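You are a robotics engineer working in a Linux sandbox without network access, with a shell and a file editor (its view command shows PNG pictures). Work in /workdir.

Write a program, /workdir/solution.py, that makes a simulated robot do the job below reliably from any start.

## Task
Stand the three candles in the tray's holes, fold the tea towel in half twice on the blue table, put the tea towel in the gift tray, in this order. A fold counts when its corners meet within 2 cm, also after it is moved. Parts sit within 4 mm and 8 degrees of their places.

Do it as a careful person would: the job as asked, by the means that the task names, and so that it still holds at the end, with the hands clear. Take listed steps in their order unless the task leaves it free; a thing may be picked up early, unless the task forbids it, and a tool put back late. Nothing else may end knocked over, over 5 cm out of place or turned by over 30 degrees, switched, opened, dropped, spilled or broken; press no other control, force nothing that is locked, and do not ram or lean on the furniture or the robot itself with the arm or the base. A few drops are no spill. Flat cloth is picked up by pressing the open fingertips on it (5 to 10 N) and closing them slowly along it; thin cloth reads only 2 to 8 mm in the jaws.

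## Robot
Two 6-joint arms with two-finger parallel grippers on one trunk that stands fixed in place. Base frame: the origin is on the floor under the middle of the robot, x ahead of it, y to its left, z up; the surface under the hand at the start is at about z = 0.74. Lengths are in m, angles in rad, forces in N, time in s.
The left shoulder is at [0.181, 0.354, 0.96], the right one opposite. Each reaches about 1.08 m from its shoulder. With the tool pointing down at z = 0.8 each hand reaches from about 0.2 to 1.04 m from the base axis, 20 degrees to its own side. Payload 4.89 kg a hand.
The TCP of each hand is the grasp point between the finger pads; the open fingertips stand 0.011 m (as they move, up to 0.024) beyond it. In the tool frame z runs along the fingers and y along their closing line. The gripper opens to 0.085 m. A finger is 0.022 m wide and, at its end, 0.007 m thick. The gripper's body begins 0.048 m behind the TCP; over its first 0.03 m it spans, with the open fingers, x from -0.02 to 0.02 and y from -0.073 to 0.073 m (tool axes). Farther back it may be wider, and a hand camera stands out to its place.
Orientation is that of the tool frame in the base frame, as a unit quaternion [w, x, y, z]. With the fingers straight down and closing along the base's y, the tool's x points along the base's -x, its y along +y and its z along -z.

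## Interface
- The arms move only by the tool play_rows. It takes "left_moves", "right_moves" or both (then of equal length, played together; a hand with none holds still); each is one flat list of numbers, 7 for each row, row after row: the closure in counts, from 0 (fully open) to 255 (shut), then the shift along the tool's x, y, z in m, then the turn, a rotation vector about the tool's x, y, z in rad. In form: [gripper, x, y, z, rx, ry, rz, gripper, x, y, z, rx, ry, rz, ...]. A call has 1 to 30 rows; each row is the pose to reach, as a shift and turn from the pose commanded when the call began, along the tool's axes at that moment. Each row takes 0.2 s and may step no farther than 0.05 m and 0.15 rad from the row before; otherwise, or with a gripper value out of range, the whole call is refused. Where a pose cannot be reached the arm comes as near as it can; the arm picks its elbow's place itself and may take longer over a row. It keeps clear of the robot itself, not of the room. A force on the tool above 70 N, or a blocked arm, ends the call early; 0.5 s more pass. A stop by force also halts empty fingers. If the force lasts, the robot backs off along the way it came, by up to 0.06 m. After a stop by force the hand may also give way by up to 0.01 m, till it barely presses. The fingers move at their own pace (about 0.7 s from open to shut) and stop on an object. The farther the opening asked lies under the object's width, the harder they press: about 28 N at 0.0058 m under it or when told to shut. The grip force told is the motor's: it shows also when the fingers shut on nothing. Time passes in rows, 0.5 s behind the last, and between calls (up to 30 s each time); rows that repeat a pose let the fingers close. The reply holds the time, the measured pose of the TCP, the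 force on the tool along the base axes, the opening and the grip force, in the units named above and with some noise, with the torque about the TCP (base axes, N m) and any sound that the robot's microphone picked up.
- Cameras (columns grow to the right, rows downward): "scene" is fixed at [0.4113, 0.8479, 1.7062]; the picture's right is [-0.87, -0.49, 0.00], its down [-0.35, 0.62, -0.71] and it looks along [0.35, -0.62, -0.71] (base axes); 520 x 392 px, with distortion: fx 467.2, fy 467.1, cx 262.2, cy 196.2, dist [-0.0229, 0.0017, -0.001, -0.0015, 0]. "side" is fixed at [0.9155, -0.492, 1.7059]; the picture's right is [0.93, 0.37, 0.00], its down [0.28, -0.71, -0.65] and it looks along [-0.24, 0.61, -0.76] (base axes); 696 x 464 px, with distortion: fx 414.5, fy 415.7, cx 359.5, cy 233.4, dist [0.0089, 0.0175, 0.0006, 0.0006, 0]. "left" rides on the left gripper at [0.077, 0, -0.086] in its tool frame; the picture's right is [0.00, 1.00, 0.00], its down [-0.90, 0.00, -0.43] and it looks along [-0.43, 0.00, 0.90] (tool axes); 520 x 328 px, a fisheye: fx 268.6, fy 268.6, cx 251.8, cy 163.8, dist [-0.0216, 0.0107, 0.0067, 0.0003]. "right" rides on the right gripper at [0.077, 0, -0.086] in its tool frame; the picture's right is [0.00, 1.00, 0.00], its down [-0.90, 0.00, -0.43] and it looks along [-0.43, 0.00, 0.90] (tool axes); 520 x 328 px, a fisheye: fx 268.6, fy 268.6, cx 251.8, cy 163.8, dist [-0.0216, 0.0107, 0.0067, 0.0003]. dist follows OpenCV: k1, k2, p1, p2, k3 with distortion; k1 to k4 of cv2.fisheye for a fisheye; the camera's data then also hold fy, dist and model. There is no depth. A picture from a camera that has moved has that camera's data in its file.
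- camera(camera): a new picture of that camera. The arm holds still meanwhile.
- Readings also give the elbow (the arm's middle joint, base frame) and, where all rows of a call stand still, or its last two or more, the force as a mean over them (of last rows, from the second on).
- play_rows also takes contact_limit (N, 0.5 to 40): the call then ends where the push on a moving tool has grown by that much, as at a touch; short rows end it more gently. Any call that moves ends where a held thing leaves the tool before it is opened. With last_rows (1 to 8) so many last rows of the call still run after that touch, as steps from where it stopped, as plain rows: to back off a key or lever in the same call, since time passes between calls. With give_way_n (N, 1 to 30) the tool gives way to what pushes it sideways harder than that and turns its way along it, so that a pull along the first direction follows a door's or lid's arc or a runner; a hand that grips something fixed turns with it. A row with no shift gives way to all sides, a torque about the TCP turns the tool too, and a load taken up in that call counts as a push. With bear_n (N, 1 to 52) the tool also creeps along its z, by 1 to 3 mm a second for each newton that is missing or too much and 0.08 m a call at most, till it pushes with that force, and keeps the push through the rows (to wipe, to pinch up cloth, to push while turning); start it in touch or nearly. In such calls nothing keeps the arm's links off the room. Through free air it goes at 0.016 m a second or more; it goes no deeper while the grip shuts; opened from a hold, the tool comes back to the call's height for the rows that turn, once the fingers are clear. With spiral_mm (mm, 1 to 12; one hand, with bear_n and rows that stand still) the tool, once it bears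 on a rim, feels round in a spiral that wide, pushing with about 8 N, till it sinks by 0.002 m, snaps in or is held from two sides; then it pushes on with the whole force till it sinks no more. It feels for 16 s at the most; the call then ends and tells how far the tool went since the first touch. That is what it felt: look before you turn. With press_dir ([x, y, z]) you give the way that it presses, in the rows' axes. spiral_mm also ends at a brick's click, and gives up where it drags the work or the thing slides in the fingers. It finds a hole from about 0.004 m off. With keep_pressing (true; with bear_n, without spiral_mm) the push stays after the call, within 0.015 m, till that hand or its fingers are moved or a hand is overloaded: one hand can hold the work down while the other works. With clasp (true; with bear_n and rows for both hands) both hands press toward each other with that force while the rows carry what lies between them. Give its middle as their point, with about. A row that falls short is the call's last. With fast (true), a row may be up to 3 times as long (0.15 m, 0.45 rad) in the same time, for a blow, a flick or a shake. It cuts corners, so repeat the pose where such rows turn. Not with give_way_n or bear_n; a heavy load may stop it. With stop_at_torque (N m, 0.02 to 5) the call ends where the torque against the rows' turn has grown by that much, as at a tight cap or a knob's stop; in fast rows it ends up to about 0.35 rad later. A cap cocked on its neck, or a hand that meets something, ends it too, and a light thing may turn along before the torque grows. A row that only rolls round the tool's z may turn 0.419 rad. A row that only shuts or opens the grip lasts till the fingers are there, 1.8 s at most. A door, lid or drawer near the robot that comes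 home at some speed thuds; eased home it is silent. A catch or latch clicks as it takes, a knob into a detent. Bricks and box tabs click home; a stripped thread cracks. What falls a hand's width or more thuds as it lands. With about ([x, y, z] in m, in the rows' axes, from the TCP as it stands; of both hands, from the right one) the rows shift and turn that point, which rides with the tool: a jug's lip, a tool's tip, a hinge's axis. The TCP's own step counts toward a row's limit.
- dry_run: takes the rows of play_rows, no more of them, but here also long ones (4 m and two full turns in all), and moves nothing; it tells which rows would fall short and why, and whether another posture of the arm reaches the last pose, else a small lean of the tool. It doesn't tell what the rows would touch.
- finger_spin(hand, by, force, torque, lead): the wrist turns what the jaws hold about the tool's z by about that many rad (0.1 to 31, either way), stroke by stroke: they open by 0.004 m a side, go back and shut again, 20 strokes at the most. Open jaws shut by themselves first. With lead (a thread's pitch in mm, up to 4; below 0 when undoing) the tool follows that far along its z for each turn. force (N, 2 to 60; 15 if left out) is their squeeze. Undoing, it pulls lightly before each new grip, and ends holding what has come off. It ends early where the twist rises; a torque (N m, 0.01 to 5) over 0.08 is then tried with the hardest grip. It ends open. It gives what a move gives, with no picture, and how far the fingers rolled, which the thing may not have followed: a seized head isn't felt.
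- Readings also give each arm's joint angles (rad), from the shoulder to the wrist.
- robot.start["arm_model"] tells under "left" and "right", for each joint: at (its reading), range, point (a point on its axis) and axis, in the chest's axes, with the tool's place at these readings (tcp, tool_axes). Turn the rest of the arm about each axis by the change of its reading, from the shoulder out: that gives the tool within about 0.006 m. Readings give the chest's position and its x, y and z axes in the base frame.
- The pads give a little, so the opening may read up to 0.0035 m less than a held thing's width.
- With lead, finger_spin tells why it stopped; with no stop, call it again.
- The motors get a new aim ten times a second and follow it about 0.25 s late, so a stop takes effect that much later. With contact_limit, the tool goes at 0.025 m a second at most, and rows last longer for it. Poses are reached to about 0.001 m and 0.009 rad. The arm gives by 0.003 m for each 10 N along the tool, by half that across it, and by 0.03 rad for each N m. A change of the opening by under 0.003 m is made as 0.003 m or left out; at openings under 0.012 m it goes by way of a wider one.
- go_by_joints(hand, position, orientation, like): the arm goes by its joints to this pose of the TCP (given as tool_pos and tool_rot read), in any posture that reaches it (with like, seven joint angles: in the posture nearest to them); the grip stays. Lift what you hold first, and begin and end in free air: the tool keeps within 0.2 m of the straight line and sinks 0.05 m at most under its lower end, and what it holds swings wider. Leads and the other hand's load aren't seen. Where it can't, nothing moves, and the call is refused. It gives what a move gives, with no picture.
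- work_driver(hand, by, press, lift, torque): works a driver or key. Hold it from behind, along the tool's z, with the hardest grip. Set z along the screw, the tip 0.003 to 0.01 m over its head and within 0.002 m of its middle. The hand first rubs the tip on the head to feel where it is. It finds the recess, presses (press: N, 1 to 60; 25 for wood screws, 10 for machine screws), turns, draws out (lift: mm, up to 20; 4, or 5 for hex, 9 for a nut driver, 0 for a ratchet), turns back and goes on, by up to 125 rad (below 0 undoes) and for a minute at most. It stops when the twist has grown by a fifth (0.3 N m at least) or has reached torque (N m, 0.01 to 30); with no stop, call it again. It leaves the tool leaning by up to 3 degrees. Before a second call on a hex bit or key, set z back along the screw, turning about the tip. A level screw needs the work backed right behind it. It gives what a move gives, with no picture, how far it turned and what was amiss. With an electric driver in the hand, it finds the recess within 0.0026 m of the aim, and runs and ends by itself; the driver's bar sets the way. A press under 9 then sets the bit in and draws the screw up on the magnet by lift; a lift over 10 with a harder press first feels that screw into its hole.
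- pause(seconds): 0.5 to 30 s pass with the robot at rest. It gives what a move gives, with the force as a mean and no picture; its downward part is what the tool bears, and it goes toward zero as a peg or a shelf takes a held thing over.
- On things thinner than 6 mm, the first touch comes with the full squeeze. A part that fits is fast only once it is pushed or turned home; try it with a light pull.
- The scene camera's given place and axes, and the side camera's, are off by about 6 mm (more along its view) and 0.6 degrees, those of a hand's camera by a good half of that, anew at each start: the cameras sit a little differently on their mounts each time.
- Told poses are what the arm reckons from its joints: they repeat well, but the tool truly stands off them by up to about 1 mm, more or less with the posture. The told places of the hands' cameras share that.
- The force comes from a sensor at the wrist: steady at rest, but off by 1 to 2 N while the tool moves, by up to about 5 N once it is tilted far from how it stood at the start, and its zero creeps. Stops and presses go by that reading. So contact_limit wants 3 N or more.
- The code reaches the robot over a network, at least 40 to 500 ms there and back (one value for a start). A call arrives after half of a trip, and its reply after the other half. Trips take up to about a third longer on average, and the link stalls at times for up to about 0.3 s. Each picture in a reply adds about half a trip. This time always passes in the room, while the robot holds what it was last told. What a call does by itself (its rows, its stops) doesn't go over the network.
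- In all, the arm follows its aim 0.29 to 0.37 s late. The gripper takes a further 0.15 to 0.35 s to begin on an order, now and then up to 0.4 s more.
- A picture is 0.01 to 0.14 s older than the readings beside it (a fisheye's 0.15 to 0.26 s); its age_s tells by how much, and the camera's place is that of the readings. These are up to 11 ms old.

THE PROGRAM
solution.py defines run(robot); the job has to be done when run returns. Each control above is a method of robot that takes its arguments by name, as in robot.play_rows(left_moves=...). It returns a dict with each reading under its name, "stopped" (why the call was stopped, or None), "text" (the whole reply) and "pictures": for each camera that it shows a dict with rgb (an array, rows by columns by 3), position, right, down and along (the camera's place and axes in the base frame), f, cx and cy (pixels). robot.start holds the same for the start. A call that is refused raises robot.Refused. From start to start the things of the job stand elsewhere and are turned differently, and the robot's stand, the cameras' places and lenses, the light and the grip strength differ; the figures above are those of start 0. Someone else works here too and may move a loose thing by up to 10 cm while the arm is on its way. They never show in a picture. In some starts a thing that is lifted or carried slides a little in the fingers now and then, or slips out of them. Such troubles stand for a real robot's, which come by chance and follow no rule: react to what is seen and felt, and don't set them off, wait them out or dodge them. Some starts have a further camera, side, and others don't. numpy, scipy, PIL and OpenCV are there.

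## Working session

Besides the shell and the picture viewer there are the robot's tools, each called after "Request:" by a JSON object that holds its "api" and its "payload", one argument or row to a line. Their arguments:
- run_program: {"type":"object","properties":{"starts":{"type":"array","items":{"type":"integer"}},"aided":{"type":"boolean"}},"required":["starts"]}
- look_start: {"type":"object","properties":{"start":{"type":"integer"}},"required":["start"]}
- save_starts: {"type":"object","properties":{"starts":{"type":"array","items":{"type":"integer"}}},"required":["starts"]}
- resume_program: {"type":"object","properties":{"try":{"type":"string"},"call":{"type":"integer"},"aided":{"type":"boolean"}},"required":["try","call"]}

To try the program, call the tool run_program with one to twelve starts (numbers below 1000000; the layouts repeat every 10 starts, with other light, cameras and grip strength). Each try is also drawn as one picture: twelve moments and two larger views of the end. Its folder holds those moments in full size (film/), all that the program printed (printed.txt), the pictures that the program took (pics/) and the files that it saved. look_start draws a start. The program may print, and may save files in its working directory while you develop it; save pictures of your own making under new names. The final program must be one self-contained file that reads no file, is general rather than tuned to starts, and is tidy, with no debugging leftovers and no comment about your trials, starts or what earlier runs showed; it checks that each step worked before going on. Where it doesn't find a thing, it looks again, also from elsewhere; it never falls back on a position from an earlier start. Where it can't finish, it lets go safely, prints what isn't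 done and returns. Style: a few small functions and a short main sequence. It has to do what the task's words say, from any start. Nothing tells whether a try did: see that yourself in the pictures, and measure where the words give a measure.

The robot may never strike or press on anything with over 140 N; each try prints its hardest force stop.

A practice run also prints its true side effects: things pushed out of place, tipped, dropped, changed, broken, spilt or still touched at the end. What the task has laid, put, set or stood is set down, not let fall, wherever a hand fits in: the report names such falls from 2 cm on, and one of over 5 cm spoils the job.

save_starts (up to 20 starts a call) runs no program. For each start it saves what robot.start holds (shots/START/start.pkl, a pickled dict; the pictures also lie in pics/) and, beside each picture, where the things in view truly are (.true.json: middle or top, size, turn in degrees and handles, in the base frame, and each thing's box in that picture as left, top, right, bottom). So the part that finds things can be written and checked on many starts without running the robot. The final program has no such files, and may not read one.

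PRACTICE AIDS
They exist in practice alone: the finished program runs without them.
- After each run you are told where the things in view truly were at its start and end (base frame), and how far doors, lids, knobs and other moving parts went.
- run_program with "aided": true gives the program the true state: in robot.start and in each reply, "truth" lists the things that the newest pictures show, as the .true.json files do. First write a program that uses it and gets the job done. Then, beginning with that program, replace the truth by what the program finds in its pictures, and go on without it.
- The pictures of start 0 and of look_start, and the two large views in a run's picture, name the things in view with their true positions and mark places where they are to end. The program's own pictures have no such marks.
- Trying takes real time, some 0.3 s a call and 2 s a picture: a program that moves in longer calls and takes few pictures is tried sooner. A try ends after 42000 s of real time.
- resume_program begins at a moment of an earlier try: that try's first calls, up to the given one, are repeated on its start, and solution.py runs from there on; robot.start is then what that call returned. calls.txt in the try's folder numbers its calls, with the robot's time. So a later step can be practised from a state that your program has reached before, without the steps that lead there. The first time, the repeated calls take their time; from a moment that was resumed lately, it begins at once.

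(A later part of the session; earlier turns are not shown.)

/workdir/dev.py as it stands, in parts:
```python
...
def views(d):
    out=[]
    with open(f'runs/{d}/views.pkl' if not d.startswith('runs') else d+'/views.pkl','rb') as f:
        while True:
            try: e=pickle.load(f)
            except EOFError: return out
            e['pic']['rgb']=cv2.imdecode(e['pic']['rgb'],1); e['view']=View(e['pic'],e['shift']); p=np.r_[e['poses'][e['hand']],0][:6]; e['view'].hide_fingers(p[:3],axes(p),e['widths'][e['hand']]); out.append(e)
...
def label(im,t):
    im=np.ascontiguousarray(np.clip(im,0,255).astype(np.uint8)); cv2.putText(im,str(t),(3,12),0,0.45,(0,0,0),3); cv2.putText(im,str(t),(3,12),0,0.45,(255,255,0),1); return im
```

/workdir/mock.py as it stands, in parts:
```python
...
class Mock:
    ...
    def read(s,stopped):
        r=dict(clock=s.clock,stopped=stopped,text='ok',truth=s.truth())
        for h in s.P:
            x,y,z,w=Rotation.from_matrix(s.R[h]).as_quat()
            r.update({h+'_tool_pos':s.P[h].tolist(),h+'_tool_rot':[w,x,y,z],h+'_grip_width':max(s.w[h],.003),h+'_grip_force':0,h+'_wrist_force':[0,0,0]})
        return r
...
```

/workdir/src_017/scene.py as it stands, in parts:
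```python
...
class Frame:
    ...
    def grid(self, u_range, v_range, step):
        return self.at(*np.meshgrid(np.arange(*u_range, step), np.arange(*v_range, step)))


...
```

```bash
cd /workdir; which gcc g++ cc clang; python3 -c "import mujoco" 2>&1 | tail -1; python3 -c "import numba" 2>&1 | tail -1; for r in 101 104 106 107 110; do echo "--- $r"; grep -E "== (strip|ridge|clasp|packet|scooped|tray)|scooped r|clasped|PACKET|VARIANT|HOVER|down " runs/017_start$r/log.txt | cut -c1-220 | sed 's/\[[0-9]*s clk/[/; s/open [A-Za-z]* //' ; done
```

```text
ModuleNotFoundError: No module named 'numba'
--- 101
#196 [ 514.4] == strip: [[242, 3, 1], [-236, 2, 5], [-248, 2, 0], [242, 20, 0]] open 0.5 top 0.758 pairs [13, 17, 478, 478, 490, 490]
#196 [ 514.4] !HOVER 0.005
#196 [ 514.4] !VARIANT {'sweep': 0.025, 'speed': 0.08}
#204 [ 533.6] == ridge: [[240, 29, 1], [-232, 28, 5], [-244, 29, 0], [239, 44, 0]] open 0.48 top 0.767 pairs [12, 16, 471, 472, 483, 484]
#206 [ 542.9] clasped 0.04 r:[ 0.663 -0.341  0.77  -0.786  0.004 -0.   ] w=0.0035 F=[ 0.  -0.3 -0.1]
#207 [ 542.9] == clasp: [[236, 28, 1], [-225, 28, 5], [-237, 30, 0], [235, 42, 0]] open 0.47 top 0.771 pairs [12, 15, 461, 461, 472, 472]
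#214 [ 562.8] PACKET lengths [252, 249, 247] widths [174, 182, 180]
#214 [ 562.8] == packet: [[-78, -250, 5], [-69, -245, 0], [-77, -249, 2], [-68, -250, 3]] open 0.25 top 0.773 pairs [4, 6, 9, 9, 10, 12]
#216 [ 568.8] down -0.0006 reach 0.261 r:[ 0.714 -0.474  0.762  0.791  0.     0.063] w=0.0523 F=[ 0.1 -0.2  1.1]
#217 [ 572.0] scooped r:[ 0.694 -0.452  0.771  0.795 -0.003 -0.127] w=0.0051 F=[ 0.8 -1.2  6.8]
#218 [ 572.0] == scooped: [[-80, -243, 5], [-70, -238, 0], [-78, -242, 2], [-68, -243, 3]] open 0.23 top 0.778 pairs [4, 6, 9, 10, 11, 12]
#219 [ 575.5] !VARIANT {'sweep': 0.04, 'speed': 0.08}
#225 [ 590.9] PACKET lengths [250, 246, 238] widths [176, 188, 193]
#225 [ 590.9] == packet: [[-82, -242, 1], [-58, -250, 0], [-63, -250, 1], [-52, -249, 5]] open 0.26 top 0.779 pairs [5, 8, 12, 20, 25, 31]
#227 [ 597.0] down -0.0004 reach 0.251 r:[ 0.722 -0.476  0.762  0.839 -0.005  0.063] w=0.0523 F=[-0.3  0.1  1.6]
#228 [ 600.3] scooped r:[ 0.699 -0.456  0.769  0.842  0.005 -0.121] w=0.0125 F=[ 1.3 -0.6  2.9]
#229 [ 600.3] == scooped: [[-86, -245, 1], [-63, -254, 0], [-68, -254, 1], [-57, -253, 5]] open 0.25 top 0.779 pairs [5, 8, 12, 20, 25, 31]
#230 [ 603.9] !VARIANT {'sweep': 0.04, 'speed': 0.2}
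#235 [ 614.3] PACKET lengths [78, 147, 209] widths [177, 202, 32]
#235 [ 614.3] == packet: [[43, -194, 0], [99, -175, 5], [143, -185, -75], [74, -237, -29]] open 0.25 top 0.778 pairs [59, 60, 75, 92, 98, 126]
#237 [ 621.2] down 0.0026 reach 0.296 r:[ 0.68  -0.426  0.765  1.408 -0.002  0.062] w=0.0519 F=[-0.4 -0.4  1.6]
#238 [ 624.4] scooped r:[ 0.648 -0.421  0.772  1.412  0.001 -0.122] w=0.0031 F=[ 1.  -0.2  2.6]
#239 [ 624.4] == scooped: [[47, -202, 0], [103, -181, 6], [143, -182, -81], [65, -247, -18]] open 0.23 top 0.777 pairs [51, 60, 80, 96, 119, 127]
#240 [ 628.0] !VARIANT {'sweep': 0.04, 'speed': 0.08}
--- 104
#140 [ 300.8] == strip: [[246, 8, 0], [-249, 18, 0], [-245, 2, 7], [239, 4, 1]] open 0.51 top 0.762 pairs [8, 18, 484, 488, 491, 495]
#140 [ 300.8] !HOVER 0.005
#140 [ 300.8] !VARIANT {'sweep': 0.025, 'speed': 0.2}
#148 [ 314.9] == ridge: [[241, 47, 0], [-238, 39, 0], [-236, 25, 6], [236, 42, 1]] open 0.48 top 0.762 pairs [8, 15, 472, 474, 478, 480]
#150 [ 318.9] clasped 0.04 r:[ 0.811  0.064  0.77   0.014  0.004 -0.006] w=0.0028 F=[-0.4 -0.4  1.3]
#151 [ 318.9] == clasp: [[237, 46, 0], [-236, 39, 0], [-233, 26, 7], [232, 41, 1]] open 0.47 top 0.777 pairs [7, 16, 465, 468, 471, 474]
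#157 [ 332.8] PACKET lengths [246, 250, 256] widths [181, 181, 185]
#157 [ 332.8] == packet: [[-95, -242, 3], [-89, -242, 1], [-101, -232, 0], [-96, -235, 4]] open 0.25 top 0.773 pairs [6, 6, 8, 10, 12, 16]
#159 [ 338.2] down 0.0002 reach 0.012 r:[ 0.948 -0.124  0.765  1.476  0.398  0.058] w=0.0524 F=[-0.6  0.2  1.1]
#160 [ 341.9] scooped r:[ 0.918 -0.12   0.772  1.471  0.404 -0.12 ] w=0.0036 F=[-0.2  0.3  1.7]
#161 [ 341.9] == scooped: [[-94, -244, 3], [-89, -244, 1], [-101, -234, 0], [-95, -231, 5]] open 0.23 top 0.792 pairs [5, 8, 12, 12, 14, 15]
#162 [ 345.2] !VARIANT {'sweep': 0.04, 'speed': 0.08}
#168 [ 360.2] PACKET lengths [261, 257, 253] widths [178, 193, 198]
#168 [ 360.2] == packet: [[-63, -260, 6], [-54, -260, 1], [-63, -257, 0], [-104, -224, 0]] open 0.28 top 0.76 pairs [7, 9, 10, 53, 55, 62]
#170 [ 366.4] down 0.0013 reach -0.016 r:[ 0.937 -0.123  0.766  1.713  0.553  0.06 ] w=0.0524 F=[-0.6 -0.2  0.7]
#171 [ 367.9] scooped r:[ 0.94  -0.122  0.766  1.71   0.551  0.056] w=0.0424 F=[ 0.1 -0.3  2.3]
#172 [ 367.9] == scooped: [[-63, -260, 6], [-54, -259, 1], [-63, -256, 0], [-104, -224, 0]] open 0.28 top 0.761 pairs [7, 9, 10, 52, 55, 61]
#173 [ 371.1] !VARIANT {'sweep': 0.025, 'speed': 0.2}
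#178 [ 381.6] PACKET lengths [245, 259, 252] widths [180, 194, 199]
#178 [ 381.6] == packet: [[-54, -264, 6], [-46, -262, 1], [-54, -260, 0], [-97, -228, 0]] open 0.28 top 0.762 pairs [7, 9, 10, 53, 56, 62]
--- 106
#185 [ 471.7] == strip: [[246, 2, 3], [-245, 4, 0], [-247, 11, 0], [246, 8, 2]] open 0.52 top 0.753 pairs [6, 7, 491, 491, 493, 493]
#185 [ 471.7] !HOVER 0.008
#185 [ 471.7] !VARIANT {'sweep': 0.04, 'speed': 0.08}
#193 [ 486.4] == ridge: [[236, 18, 3], [-237, 23, 0], [-238, 29, 0], [236, 24, 2]] open 0.48 top 0.768 pairs [6, 6, 473, 473, 474, 474]
#195 [ 490.6] clasped 0.04 r:[ 0.728 -0.031  0.774  0.004 -0.004  0.002] w=0.0036 F=[0.3 0.2 0.1]
#196 [ 490.6] == clasp: [[236, 18, 3], [-231, 22, 0], [-233, 28, 0], [236, 24, 2]] open 0.47 top 0.772 pairs [6, 6, 467, 467, 469, 469]
#203 [ 510.0] PACKET lengths [256, 252, 252] widths [180, 178, 185]
#203 [ 510.0] == packet: [[-80, -250, 4], [-68, -247, 0], [-63, -251, 1], [-65, -255, 7]] open 0.26 top 0.767 pairs [7, 7, 11, 13, 16, 17]
#205 [ 516.1] down -0.0005 reach 0.098 r:[ 0.846 -0.21   0.762  1.603 -0.     0.061] w=0.0525 F=[0.5 0.3 1.3]
#206 [ 519.3] scooped r:[ 0.817 -0.211  0.775  1.616  0.003 -0.13 ] w=0.0051 F=[-1.1  0.6 13.9]
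#207 [ 519.3] == scooped: [[-81, -246, 3], [-68, -243, 0], [-64, -248, 1], [-66, -252, 7]] open 0.23 top 0.776 pairs [6, 7, 12, 14, 17, 17]
#208 [ 523.6] !VARIANT {'sweep': 0.025, 'speed': 0.08}
#214 [ 539.6] PACKET lengths [252, 250, 250] widths [174, 180, 184]
#214 [ 539.6] == packet: [[-89, -243, 7], [-78, -250, 1], [-82, -243, 1], [-80, -246, 7]] open 0.26 top 0.756 pairs [7, 7, 8, 9, 9, 14]
#216 [ 545.5] down -0.0004 reach 0.088 r:[ 0.857 -0.21   0.762  1.566 -0.003  0.062] w=0.0525 F=[ 0.3 -0.3  1.3]
#217 [ 549.3] scooped r:[ 0.826 -0.21   0.769  1.576  0.004 -0.123] w=0.0036 F=[0.7 0.7 3.6]
#218 [ 549.3] == scooped: [[-89, -242, 8], [-78, -248, 1], [-82, -242, 1], [-81, -244, 7]] open 0.23 top 0.786 pairs [6, 7, 8, 8, 10, 14]
#219 [ 552.9] !VARIANT {'sweep': 0.025, 'speed': 0.08}
#225 [ 568.3] PACKET lengths [258, 254, 248] widths [178, 186, 186]
#225 [ 568.3] == packet: [[-86, -234, 6], [-62, -256, 2], [-96, -229, 0], [-82, -235, 5]] open 0.26 top 0.775 pairs [4, 12, 16, 29, 33, 43]
#227 [ 574.7] down -0.0005 reach 0.099 r:[ 0.844 -0.204  0.762  1.613  0.001  0.054] w=0.0525 F=[ 0.3 -0.1  1.6]
#228 [ 577.8] scooped r:[ 0.814 -0.207  0.769  1.602  0.001 -0.122] w=0.0063 F=[1.6 0.  4.4]
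#229 [ 577.8] == scooped: [[-88, -228, 6], [-64, -250, 1], [-97, -223, 0], [-83, -229, 5]] open 0.23 top 0.775 pairs [5, 12, 16, 29, 33, 43]
#230 [ 582.1] !VARIANT {'sweep': 0.025, 'speed': 0.08}
#236 [ 598.2] PACKET lengths [266, 261, 252] widths [178, 180, 181]
#236 [ 598.2] == packet: [[-99, -217, 1], [-60, -264, 7], [-77, -216, 1], [-95, -218, 2]] open 0.25 top 0.77 pairs [4, 18, 22, 52, 58, 61]
#238 [ 604.1] down -0.0003 reach 0.092 r:[ 0.851 -0.206  0.762  1.552  0.001  0.061] w=0.0519 F=[-0.1  0.1  1.3]
#239 [ 607.2] scooped r:[ 0.822 -0.206  0.77   1.548  0.004 -0.127] w=0.0051 F=[1.7 0.3 3.5]
#240 [ 607.2] == scooped: [[-102, -214, 2], [-62, -261, 7], [-79, -214, 0], [-97, -215, 2]] open 0.23 top 0.781 pairs [5, 18, 23, 51, 58, 62]
#241 [ 610.9] !VARIANT {'sweep': 0.04, 'speed': 0.08}
#249 [ 628.5] PACKET lengths [239, 264, 255] widths [182, 178, 184]
#249 [ 628.5] == packet: [[-109, -209, 4], [-55, -268, 7], [-95, -209, 0], [-106, -211, 4]] open 0.25 top 0.77 pairs [4, 12, 15, 71, 76, 80]
#251 [ 634.6] down -0.0001 reach 0.089 r:[ 0.855 -0.204  0.762  1.533  0.003  0.058] w=0.0525 F=[0.1 0.5 1.1]
#252 [ 637.7] scooped r:[ 0.824 -0.203  0.769  1.533 -0.003 -0.119] w=0.0045 F=[1.4 0.4 4.2]
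#253 [ 637.7] == scooped: [[-111, -203, 3], [-57, -263, 7], [-97, -203, 0], [-107, -206, 3]] open 0.22 top 0.779 pairs [5, 11, 14, 72, 76, 81]
#255 [ 642.6] !VARIANT {'sweep': 0.04, 'speed': 0.2}
#260 [ 654.4] PACKET lengths [236, 263, 252] widths [172, 168, 132]
#260 [ 654.4] == tray: [[-63, -201, 26], [-54, -268, 14], [-114, -191, 5], [-111, -186, 11]] open 0.24 top 0.781 pairs [8, 53, 57, 69, 98, 100]
#263 [ 666.3] clasped 0.04 r:[ 0.872 -0.464  0.78   1.574 -0.001  0.001] w=0.0045 F=[0.  0.2 0.8]
#264 [ 669.9] !VARIANT {'sweep': 0.025, 'speed': 0.08}
#270 [ 686.3] PACKET lengths [208, 227, 104] widths [205, 162, 65]
#270 [ 686.3] == tray: [[-110, -123, 8], [-81, -242, 1], [-144, -92, 0], [-122, -111, 8]] open 0.23 top 0.792 pairs [17, 30, 46, 123, 138, 163]
#273 [ 698.0] clasped 0.04 r:[ 0.859 -0.463  0.801  1.54  -0.001  0.04 ] w=0.0087 F=[-0.4 -0.9 -2.6]
#274 [ 701.4] !VARIANT {'sweep': 0.025, 'speed': 0.2}
#279 [ 712.7] PACKET lengths [199, 216, 115] widths [205, 161, 47]
#279 [ 712.7] == tray: [[-90, -128, 11], [-62, -243, 3], [-142, -82, 0], [-106, -116, 9]] open 0.23 top 0.793 pairs [19, 50, 70, 119, 134, 180]
#282 [ 724.6] clasped 0.04 r:[ 0.856 -0.464  0.801  1.555 -0.     0.042] w=0.0093 F=[ 2.3  0.2 -2.4]
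#283 [ 728.0] !VARIANT {'sweep': 0.025, 'speed': 0.2}
--- 107
#160 [ 397.6] == strip: [[241, 6, 0], [-244, 2, 0], [-240, 9, 0], [248, 41, 1]] open 0.49 top 0.77 pairs [8, 37, 481, 484, 489, 493]
#160 [ 397.6] !HOVER 0.008
#160 [ 397.6] !VARIANT {'sweep': 0.04, 'speed': 0.2}
#168 [ 410.2] == ridge: [[235, 30, 0], [-239, 39, 2], [-234, 42, 0], [237, 65, 1]] open 0.47 top 0.77 pairs [6, 35, 469, 472, 474, 477]
#170 [ 418.5] clasped 0.04 r:[ 0.78   0.045  0.773 -0.01   0.002 -0.004] w=0.0032 F=[-0.1  0.7  0.8]
#171 [ 418.5] == clasp: [[214, 20, 0], [-235, 38, 1], [-230, 41, 0], [228, 60, 1]] open 0.46 top 0.772 pairs [6, 42, 444, 449, 459, 464]
#177 [ 433.4] PACKET lengths [251, 256, 252] widths [177, 180, 186]
#177 [ 433.4] == packet: [[-82, -241, 0], [-71, -249, 1], [-68, -251, 2], [-52, -256, 5]] open 0.26 top 0.767 pairs [4, 14, 16, 17, 20, 33]
#179 [ 439.1] down -0.0001 reach 0.028 r:[ 0.902 -0.156  0.762  1.609  0.005  0.064] w=0.0525 F=[-0.1 -0.2  1.6]
#180 [ 442.2] scooped r:[ 0.872 -0.156  0.769  1.612 -0.004 -0.123] w=0.0035 F=[0.8 0.2 2.7]
#181 [ 442.2] == scooped: [[-82, -235, 0], [-71, -242, 1], [-68, -245, 2], [-53, -250, 5]] open 0.24 top 0.78 pairs [4, 13, 16, 17, 21, 33]
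#182 [ 445.4] !VARIANT {'sweep': 0.025, 'speed': 0.08}
#188 [ 460.3] PACKET lengths [252, 255, 254] widths [166, 190, 195]
#188 [ 460.3] == packet: [[-107, -225, 0], [-59, -251, 0], [-72, -251, 1], [-67, -251, 5]] open 0.26 top 0.779 pairs [6, 9, 13, 43, 47, 54]
#190 [ 465.9] down -0.0001 reach 0.027 r:[ 0.904 -0.155  0.762  1.553  0.004  0.064] w=0.0525 F=[-0.5  0.2  1.3]
#191 [ 469.0] scooped r:[ 0.873 -0.154  0.769  1.554 -0.003 -0.126] w=0.0032 F=[ 1.  -0.2  2.2]
#192 [ 469.0] == scooped: [[-112, -215, 0], [-61, -246, 0], [-73, -246, 1], [-68, -246, 5]] open 0.24 top 0.777 pairs [6, 9, 12, 50, 54, 60]
#193 [ 472.2] !VARIANT {'sweep': 0.04, 'speed': 0.08}
#199 [ 487.0] PACKET lengths [242, 257, 250] widths [182, 163, 186]
#199 [ 487.0] == packet: [[-63, -221, 20], [-39, -259, 1], [-58, -257, 1], [-50, -258, 4]] open 0.24 top 0.774 pairs [9, 12, 19, 42, 43, 49]
#201 [ 492.8] down -0.0002 reach 0.020 r:[ 0.904 -0.136  0.762  1.702 -0.     0.064] w=0.0525 F=[0.4 0.1 1. ]
#202 [ 495.9] scooped r:[ 0.874 -0.14   0.769  1.702 -0.004 -0.123] w=0.0032 F=[1.2 0.  2. ]
#203 [ 495.9] == scooped: [[-65, -220, 19], [-40, -259, 1], [-59, -258, 1], [-51, -258, 4]] open 0.23 top 0.776 pairs [9, 11, 18, 42, 44, 49]
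#204 [ 499.1] !VARIANT {'sweep': 0.04, 'speed': 0.08}
#210 [ 513.9] PACKET lengths [256, 258, 254] widths [174, 161, 165]
#210 [ 513.9] == packet: [[-34, -219, 9], [-54, -266, 5], [-64, -255, 6], [-44, -255, 5]] open 0.24 top 0.768 pairs [14, 15, 20, 38, 47, 51]
#212 [ 519.7] down 0.0002 reach 0.028 r:[ 0.901 -0.149  0.763  1.673  0.006  0.065] w=0.0518 F=[-0.9  0.4  0.1]
#213 [ 522.8] scooped r:[ 0.871 -0.152  0.772  1.67  -0.001 -0.133] w=0.0029 F=[0.6 1.5 5.9]
#214 [ 522.8] == scooped: [[-32, -223, 9], [-52, -268, 5], [-62, -258, 6], [-43, -259, 5]] open 0.22 top 0.78 pairs [13, 14, 19, 38, 46, 49]
#215 [ 526.0] !VARIANT {'sweep': 0.04, 'speed': 0.08}
#223 [ 543.4] PACKET lengths [264, 257, 256] widths [175, 172, 179]
#223 [ 543.4] == packet: [[-42, -215, 9], [-70, -263, 7], [-80, -249, 6], [-56, -252, 4]] open 0.26 top 0.769 pairs [17, 18, 24, 40, 51, 56]
#225 [ 549.2] down -0.0001 reach 0.034 r:[ 0.894 -0.15   0.762  1.612 -0.     0.061] w=0.0525 F=[-0.3 -0.2 -0.2]
#226 [ 552.3] scooped r:[ 0.864 -0.151  0.77   1.612  0.    -0.127] w=0.0077 F=[ 0.8 -0.6  2.2]
#227 [ 552.3] == scooped: [[-42, -218, 9], [-69, -266, 7], [-79, -252, 6], [-55, -255, 4]] open 0.24 top 0.773 pairs [17, 18, 24, 40, 50, 55]
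#230 [ 557.3] !VARIANT {'sweep': 0.04, 'speed': 0.08}
#236 [ 572.8] PACKET lengths [250, 257, 256] widths [188, 178, 180]
#236 [ 572.8] == tray: [[-42, -215, 9], [-70, -264, 7], [-80, -250, 6], [-56, -253, 4]] open 0.27 top 0.766 pairs [17, 18, 24, 41, 51, 56]
#239 [ 579.7] clasped 0.04 r:[ 0.923 -0.411  0.781  1.551 -0.003 -0.   ] w=0.0000 F=[-0.4  0.  -1.2]
#241 [ 583.2] PACKET lengths [252, 257, 256] widths [189, 178, 180]
#241 [ 583.2] == tray: [[-42, -215, 9], [-70, -264, 7], [-80, -250, 6], [-56, -253, 4]] open 0.27 top 0.766 pairs [17, 18, 24, 41, 51, 56]
#244 [ 590.4] clasped 0.04 r:[ 0.923 -0.41   0.78   1.551  0.003  0.   ] w=0.0000 F=[ 0.  -0.2 -0.5]
#246 [ 593.9] PACKET lengths [250, 257, 256] widths [190, 178, 180]
#246 [ 593.9] == tray: [[-43, -215, 9], [-71, -263, 7], [-80, -250, 6], [-56, -253, 4]] open 0.27 top 0.766 pairs [17, 18, 24, 41, 51, 56]
#249 [ 600.8] clasped 0.04 r:[ 0.923 -0.411  0.781  1.554 -0.001  0.001] w=0.0000 F=[-0.5  0.  -0.7]
#251 [ 604.3] PACKET lengths [251, 258, 256] widths [189, 178, 180]
#251 [ 604.3] == tray: [[-40, -217, 9], [-67, -266, 7], [-76, -252, 6], [-52, -255, 4]] open 0.27 top 0.766 pairs [17, 18, 24, 41, 51, 56]
--- 110
#124 [ 284.8] == strip: [[-248, 18, 3], [243, 3, 0], [243, 5, 12], [-244, 5, 7]] open 0.5 top 0.768 pairs [12, 14, 487, 487, 491, 491]
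#193 [ 473.4] == strip: [[248, 29, 0], [-241, 17, 2], [-247, 5, 0], [238, 7, 5]] open 0.46 top 0.772 pairs [14, 25, 479, 485, 489, 495]which: no gcc in (/usr/local/sbin:/usr/local/bin:/usr/sbin:/usr/bin:/sbin:/bin)
which: no g++ in (/usr/local/sbin:/usr/local/bin:/usr/sbin:/usr/bin:/sbin:/bin)
which: no cc in (/usr/local/sbin:/usr/local/bin:/usr/sbin:/usr/bin:/sbin:/bin)
which: no clang in (/usr/local/sbin:/usr/local/bin:/usr/sbin:/usr/bin:/sbin:/bin)
```

```bash
cd /workdir; cat t27.py dev2.py mkscenes.py; cat runs/017_start106/calls.txt | sed -n 185,215p | cut -c1-150
```

```text
exec(open('dev2.py').read())
ims=[]
for d in ['016_start76']+[f'017_start{s}' for s in (101,104,106,107,105)]:
    es=[e for e in views(d) if e['tag'] in('scooped','clasp')][:4]
    row=[label(cv2.resize(e['view'].rgb[130:328,130:390],None,fx=1.7,fy=1.7,interpolation=cv2.INTER_CUBIC),f"{d[9:]} {e['tag']} {e['widths']['right']:.4f}") for e in es]
    ims+=row+[row[0]*0]*(4-len(row))
grid(ims[:20],4)
exec(open("/workdir/dev.py").read()); exec(open("/workdir/src/candles.py").read()); exec(open("/workdir/src/towelsee.py").read())
def load_scene(d):
    p=pickle.load(open(f'runs/{d}/scene.pkl','rb'))
    def fr(v):
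        f=Frame(v['origin'],v['deep']); f.__dict__.update(v); return f
    sc=Scene(fr(p['table']),fr(p['tray'])); sc.back=p['back']; sc.fixtures=spatial.KDTree(np.vstack([sc.back,(9,9)])); return sc
def maps(d,pat='.'):
    sc=load_scene(d); es=[e for e in views(d) if e['tag'] and re.match(pat,e['tag'])]; out=[]
    for a,b in zip(es,es[1:]):
        if a['tag']==b['tag'] and a['hand']=='left' and b['hand']=='right':
            c=Cloth(sc,[a['view'],b['view']]); t=[x for e in (a,b) for x in e['truth'] or [] if x['name']=='tea towel']
            out.append((a['tag'],c,np.array(t[-1]['own_corners']) if t else None,sc))
    return out
def draw(c,tc,sc,txt,u0=170):
    im=np.ascontiguousarray(np.clip(c.rgb,0,255).astype(np.uint8))
    if tc is not None:
        for k,p in enumerate(tc):
            q=np.unravel_index(np.linalg.norm(c.grid-p[:2],axis=-1).argmin(),c.mask.shape); cv2.circle(im,(int(q[1]),int(q[0])),4,[(255,0,0),(0,255,0),(0,0,255),(0,0,0)][k],1)
    return label(im[::-1,:u0:-1][40:],txt)
# usage: mkscenes.py run:call ...   -> scenes.py
import pickle,sys,re,numpy as np,os
out={}
for a in sys.argv[1:]:
    d,call=a.split(':')
    p=pickle.load(open(f'runs/{d}/scene.pkl','rb'))
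    clk=[float(l.split()[1]) for l in open(f'runs/{d}/calls.txt') if l.split()[0]==call][0]
    e=pickle.load(open(f'runs/{d}/edge.pkl','rb')) if os.path.exists(f'runs/{d}/edge.pkl') else None
    L=lambda v:[round(float(x),5) for x in v]
    out[a]=dict(table=[L(p['table']['origin']),L(p['table']['deep']),float(p['table']['length']),float(p['table']['depth'])],tray=[L(p['tray']['origin']),L(p['tray']['deep'])],back=[L(np.round(b,3)) for b in p['back'][::3]],clock=clk+0.7,right=[0,0,0],edge=e and [L(e['origin']),L(e['deep'])])
open('scenes.py','w').write('SCENES = '+repr(out)+'\n')
185 472.2 s camera
186 475.7 s play_rows
187 478.0 s play_rows
188 478.9 s play_rows
189 482.7 s play_rows
190 483.9 s play_rows
191 485.4 s play_rows
192 486.4 s play_rows
193 486.6 s camera
194 488.2 s play_rows
195 490.6 s play_rows
196 490.7 s camera
197 494.9 s play_rows
198 501.6 s play_rows
199 503.8 s play_rows
200 505.2 s play_rows
201 506.7 s play_rows
202 510.0 s play_rows
203 510.2 s camera
204 514.0 s play_rows
205 516.1 s play_rows
206 519.3 s play_rows
207 519.5 s camera
208 523.6 s play_rows
209 531.2 s play_rows
210 533.4 s play_rows
211 534.7 s play_rows
212 536.3 s play_rows
213 539.6 s play_rows
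214 539.8 s camera
215 543.4 s play_rows
```

```bash
cd /workdir; cat > t28.py <<'E'
exec(open('dev2.py').read())
ims=[]
for d,tag,k in [('017_start106','packet',0),('017_start106','packet',1),('017_start106','ridge',0),('017_start106','strip',1),('017_start106','hung',0),('017_start101','packet',0)]:
    es=[e for e in views(d) if e['tag']==tag]
    e=es[k]; ims.append(label(cv2.resize(e['view'].rgb[20:320,90:430],None,fx=1.9,fy=1.9,interpolation=cv2.INTER_CUBIC),f"{d[9:]} {tag}"))
grid(ims,3)
E
python3 t28.py; cat mock.py; python3 - <<'E'
import json,glob
f=sorted(glob.glob('/workdir/shots/0/pics/*.true.json'))[0]
for t in json.load(open(f)) if isinstance(json.load(open(f)),list) else json.load(open(f)).get('things',[]):
    if 'towel' in t['name']: print(t)
E
```

```text
"""Kinematic mock: checks rows, reach and code paths. Pictures are rendered from top views."""
import runpy, sys, os, pickle, copy
import numpy as np, cv2
from scipy.spatial.transform import Rotation
D={}; exec(open('/workdir/dev2.py').read(), D)
class Refused(Exception): pass
class Mock:
    Refused=Refused
    def __init__(s, S, stages):
        s.S=S; s.stages=stages; s.stage=0
        st=pickle.load(open('/workdir/shots/0/start.pkl','rb')); s.lens={k:v for k,v in st['pictures']['left'].items() if k not in('rgb',)}
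        s.P={h:np.array(st[h+'_tool_pos'],float) for h in S['HANDS']}; s.R={h:np.diag([-1.,1,-1]) for h in S['HANDS']}; s.w={h:.085 for h in S['HANDS']}
        s.clock=0; s.gap=9; s.start={**st,**s.read(None)}; s.held=False; s.bad=0
    def truth(s):
        return [dict(name='tea towel',own_corners=s.stages[s.stage][1].tolist(),lies_open=.5,top_z=.75,centre=[0,0,0])]
    def read(s,stopped):
        r=dict(clock=s.clock,stopped=stopped,text='ok',truth=s.truth())
        for h in s.P:
            x,y,z,w=Rotation.from_matrix(s.R[h]).as_quat()
            r.update({h+'_tool_pos':s.P[h].tolist(),h+'_tool_rot':[w,x,y,z],h+'_grip_width':max(s.w[h],.003),h+'_grip_force':0,h+'_wrist_force':[0,0,0]})
        return r
    def play_rows(s,left_moves=None,right_moves=None,**o):
        rows={h:np.reshape(m,(-1,7)) for h,m in (('left',left_moves),('right',right_moves)) if m is not None}
        assert len({len(r) for r in rows.values()})==1
        P0,R0=dict(s.P),dict(s.R); stopped=None
        for h,r in rows.items():
            assert 1<=len(r)<=30 and r[:,0].min()>=0 and r[:,0].max()<=255,(len(r),r[:,0])
            assert np.linalg.norm(np.diff(np.vstack([[0,0,0],r[:,1:4]]),axis=0),axis=1).max()<=0.0501*(3 if o.get('fast') else 1)
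            q=Rotation.from_rotvec(np.vstack([[0,0,0],r[:,4:]])); assert (q[:-1].inv()*q[1:]).magnitude().max()<=0.1501*(3 if o.get('fast') else 1),(q[:-1].inv()*q[1:]).magnitude()
        for i in range(len(r)):
            for h,r in rows.items():
                s.P[h]=P0[h]+R0[h]@r[i,1:4]; s.R[h]=R0[h]@Rotation.from_rotvec(r[i,4:]).as_matrix(); s.w[h]=.085*(1-r[i,0]/255)
                yaw,roll,pitch=Rotation.from_matrix(s.R[h]).as_euler('ZXY'); pose=np.r_[s.P[h],yaw,s.S['wrap'](np.pi-pitch),roll]
                if s.S['spare_reach'](h,pose)<-0.003: s.bad+=1; print('REACH',h,np.round(pose,2),round(s.S['spare_reach'](h,pose),3))
                tip=s.P[h][2]+s.R[h][2,2]*(0.0245-1.6*s.w[h]**2)
                if tip<0.741 and o.get('contact_limit'): s.P[h][2]+=0.741-tip; stopped='touch'
                elif tip<0.729: print('DEEP',h,np.round(pose,3))
                if s.w[h]<0.001 and s.P[h][2]>0.9: s.held=True
            s.gap=min(s.gap,s.S['arm_gap'](s.P)); s.clock+=.2
            if len(rows)==2 and o.get('contact_limit') and np.linalg.norm(s.P['left']-s.P['right'])>0.45: stopped='touch'
            if stopped: break
        if s.held and min(s.w.values())>0.01: s.held=False; s.stage=min(s.stage+1,len(s.stages)-1)
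        s.clock+=.8
        return s.read(stopped)
    def pause(s,seconds): return s.read(None)
    def camera(s,camera):
        if camera not in s.P: return dict(truth=s.truth(),pictures={})
        R=s.R[camera]; A=np.array([[0,1,0],[-.9028,0,-.43],[-.43,0,.9028]])@R.T; pos=s.P[camera]+R@[.077,0,-.086]
        L=s.lens; y,x=np.indices((328,520)); x=(x+.5-L['cx'])/L['f']; y=(y+.5-L['cy'])/L['f']; th=np.hypot(x,y)+1e-9
        ray=np.stack([np.sin(th)*x/th,np.sin(th)*y/th,np.cos(th)],-1)@A; t=(0.743-pos[2])/np.minimum(ray[...,2],-1e-3); xy=pos[:2]+t[...,None]*ray[...,:2]
        c=s.stages[s.stage][0]; uv=(c.table.uv(xy)-c.table.uv(c.grid[0,0]))/c.STEP
        rgb=cv2.remap(c.rgb,np.float32(uv),None,cv2.INTER_LINEAR,borderValue=(90,90,90)).astype(np.uint8)
        return dict(truth=s.truth(),pictures={camera:{**L,'dist':[0,0,0,0],'fy':L['f'],'rgb':rgb,'position':pos,'right':A[0],'down':A[1],'along':A[2]}})
def mock_run(d,tags,seed=0):
    os.chdir('/workdir'); S={}; exec(open('solution.py').read(),S)
    M={t:(c,tc) for t,c,tc,sc in D['maps'](d)}; sc=D['load_scene'](d)
    os.makedirs('/tmp/mock',exist_ok=True); os.chdir('/tmp/mock')
    for f in os.listdir('.'): os.remove(f)
    robot=Mock(S,[M[t] for t in tags]); robot.start['pictures']['scene']['position']=[0.4+seed*1e-4+1e-6,0,0]
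    def find_scene(arms):
        arms.rest={h:S['rest_pose'](h,S['bearing'](h,sc.table.at(S['SIDE'][h]*sc.table.length/2,0))) for h in S['HANDS']}
        arms.mount={h:np.zeros(3) for h in S['HANDS']}
        scene=S['Scene'](sc.table,sc.tray); scene.clutter=sc.back; scene.fixtures=sc.fixtures; return scene
    if os.environ.get('FLAT'): S['flat_edge']=lambda c:c.long_edge()
    S['find_scene']=find_scene; S['place_candles']=lambda *a:True; S['sight_holes']=lambda *a:[]
    S['run'](robot); print('clock',round(robot.clock),'gap',round(float(robot.gap),2),'bad',robot.bad)
if __name__=='__main__':
    for seed in sys.argv[3:] or [0]: mock_run(sys.argv[1],sys.argv[2].split(','),int(seed))
{'name': 'tea towel', 'centre': [0.901, 0.202, 0.765], 'corners': [[0.783, 0.162, 0.741], [0.926, 0.108, 0.741], [1.019, 0.278, 0.741], [0.897, 0.334, 0.755]], 'top_z': 0.822, 'own_corners': [[1.019, 0.278, 0.741], [0.942, 0.158, 0.741], [0.789, 0.153, 0.741], [0.863, 0.262, 0.792]], 'lies_open': 0.23, 'box': [51, 255, 131, 311]}
```

View /workdir/pics/m.png

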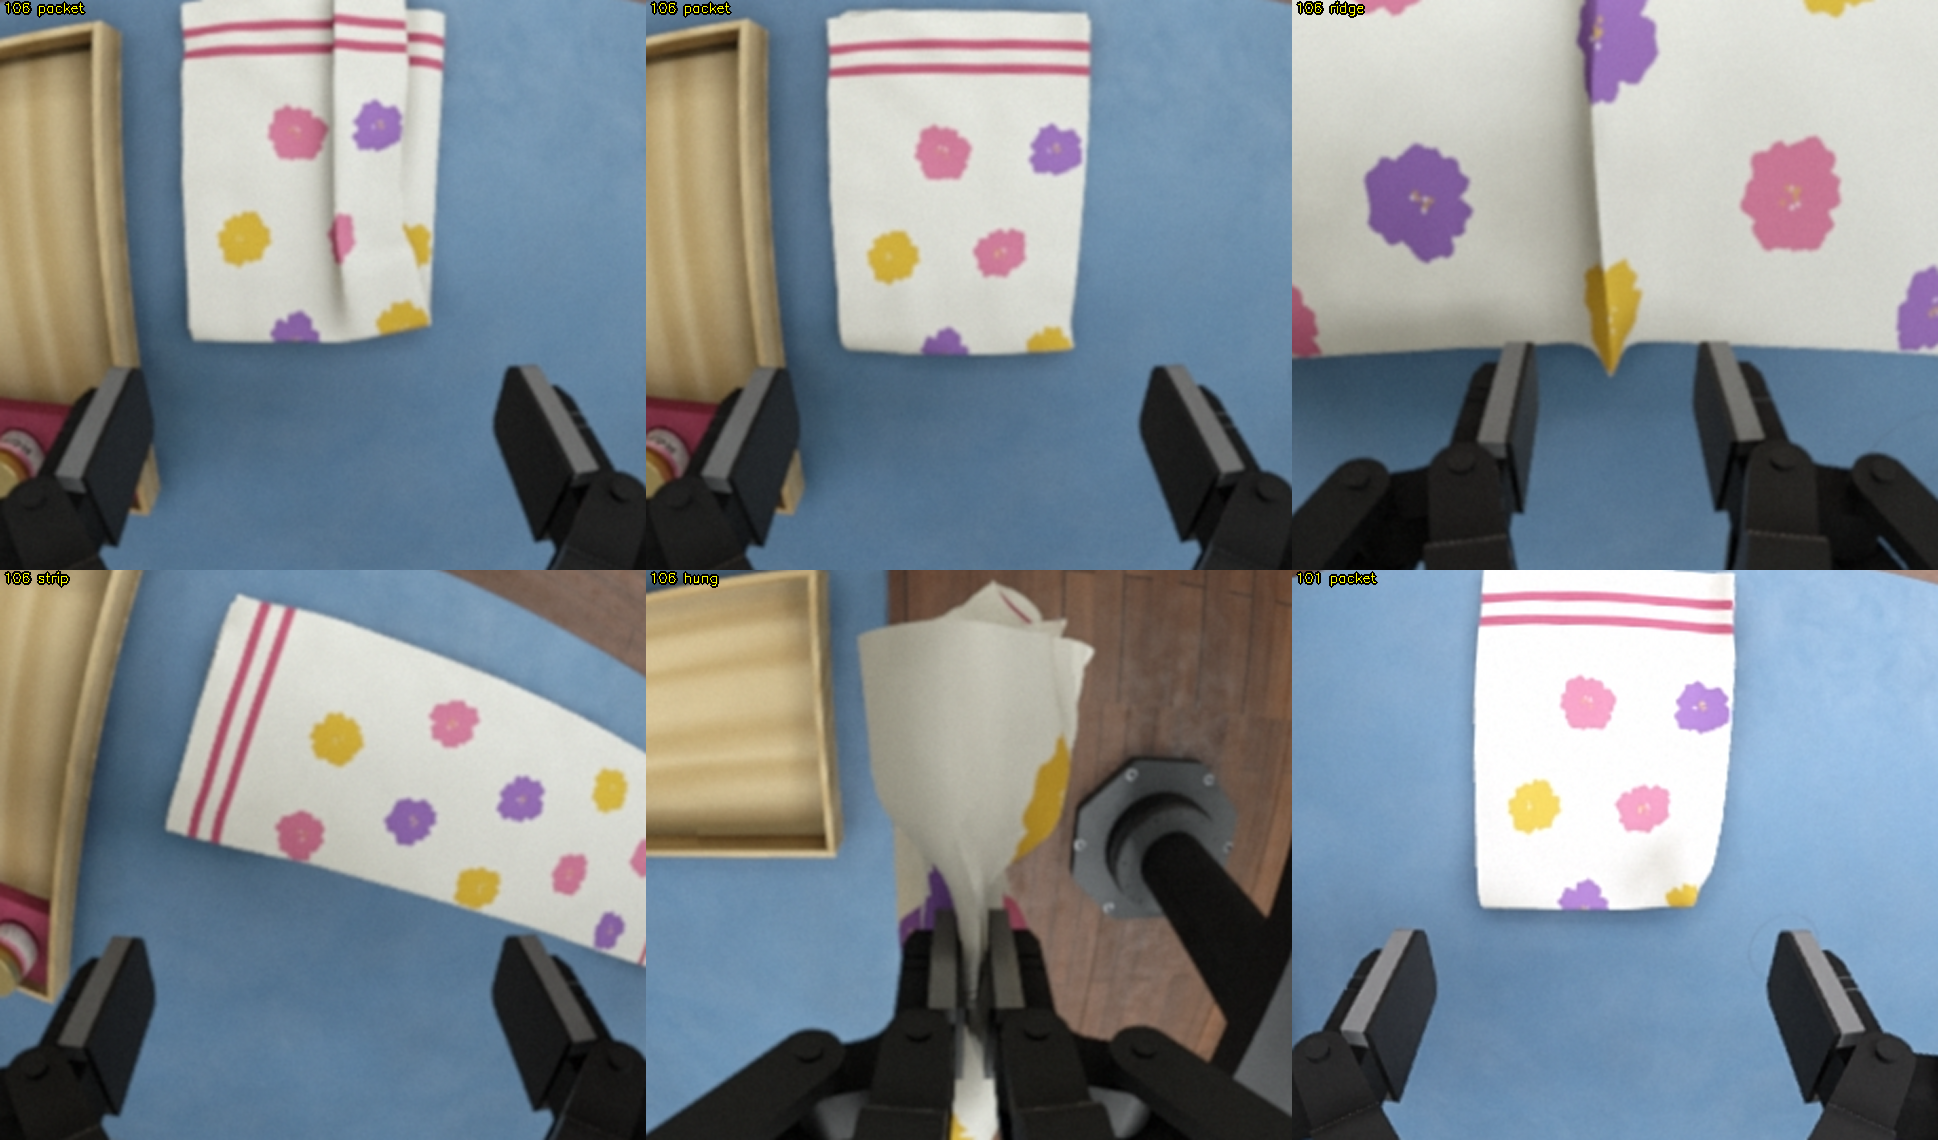

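```bash
mkdir -p /workdir/sim; cd /workdir/sim; for gl in osmesa egl; do MUJOCO_GL=$gl python3 -c "
import mujoco
m=mujoco.MjModel.from_xml_string('<mujoco/>'); r=mujoco.Renderer(m,64,64); print('$gl ok')" 2>&1 | tail -1; done
cat > s0.py <<'E'
import mujoco, numpy as np, time, sys
def xml(nx,ny,dt,solver,it,eq,cone):
    return f'''<mujoco><option timestep="{dt}" integrator="implicitfast" solver="{solver}" iterations="{it}" tolerance="1e-6" jacobian="sparse" cone="{cone}"/><size memory="200M"/>
<worldbody><geom type="box" size=".64 .34 .02" pos="0 0 .72" friction=".6"/>
<flexcomp name="t" type="grid" count="{nx} {ny} 1" spacing="{0.494/(nx-1)} {0.354/(ny-1)} .01" pos="0 0 1.0" euler="10 80 0" dim="2" radius=".001" mass=".05">
<edge equality="{eq}" solref="0.004 1"/><elasticity young="3e4" poisson="0" thickness="1e-3" elastic2d="bend"/><contact selfcollide="auto" internal="false" friction=".4" solref="0.004 1"/></flexcomp></worldbody></mujoco>'''
for a in [(17,13,.002,'CG',50,'true','pyramidal'),(17,13,.002,'Newton',20,'true','pyramidal'),(21,15,.002,'CG',50,'true','pyramidal'),(17,13,.002,'CG',50,'true','elliptic')]:
    m=mujoco.MjModel.from_xml_string(xml(*a)); d=mujoco.MjData(m)
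    t=time.time(); mujoco.mj_step(m,d,int(2/a[2])); print(a,(time.time()-t)/2,d.ncon,d.flexvert_xpos[:,2].max(),d.flexvert_xpos[:,2].min(),d.solver_niter[0],flush=True)
E
timeout 500 python3 s0.py
```

```text
AttributeError: 'NoneType' object has no attribute 'glGetError'
AttributeError: 'NoneType' object has no attribute 'eglQueryString'
(17, 13, 0.002, 'CG', 50, 'true', 'pyramidal') 0.9382336139678955 88 0.8289296963192143 0.739565839167354 50
(17, 13, 0.002, 'Newton', 20, 'true', 'pyramidal') 2.740660309791565 92 0.8012795596415418 0.7371887794278736 5
(21, 15, 0.002, 'CG', 50, 'true', 'pyramidal') 1.0272177457809448 70 0.7852211561314782 0.7349767902736948 50
(17, 13, 0.002, 'CG', 50, 'true', 'elliptic') 0.6435391902923584 64 0.793322186545627 0.7357043071314234 43
```

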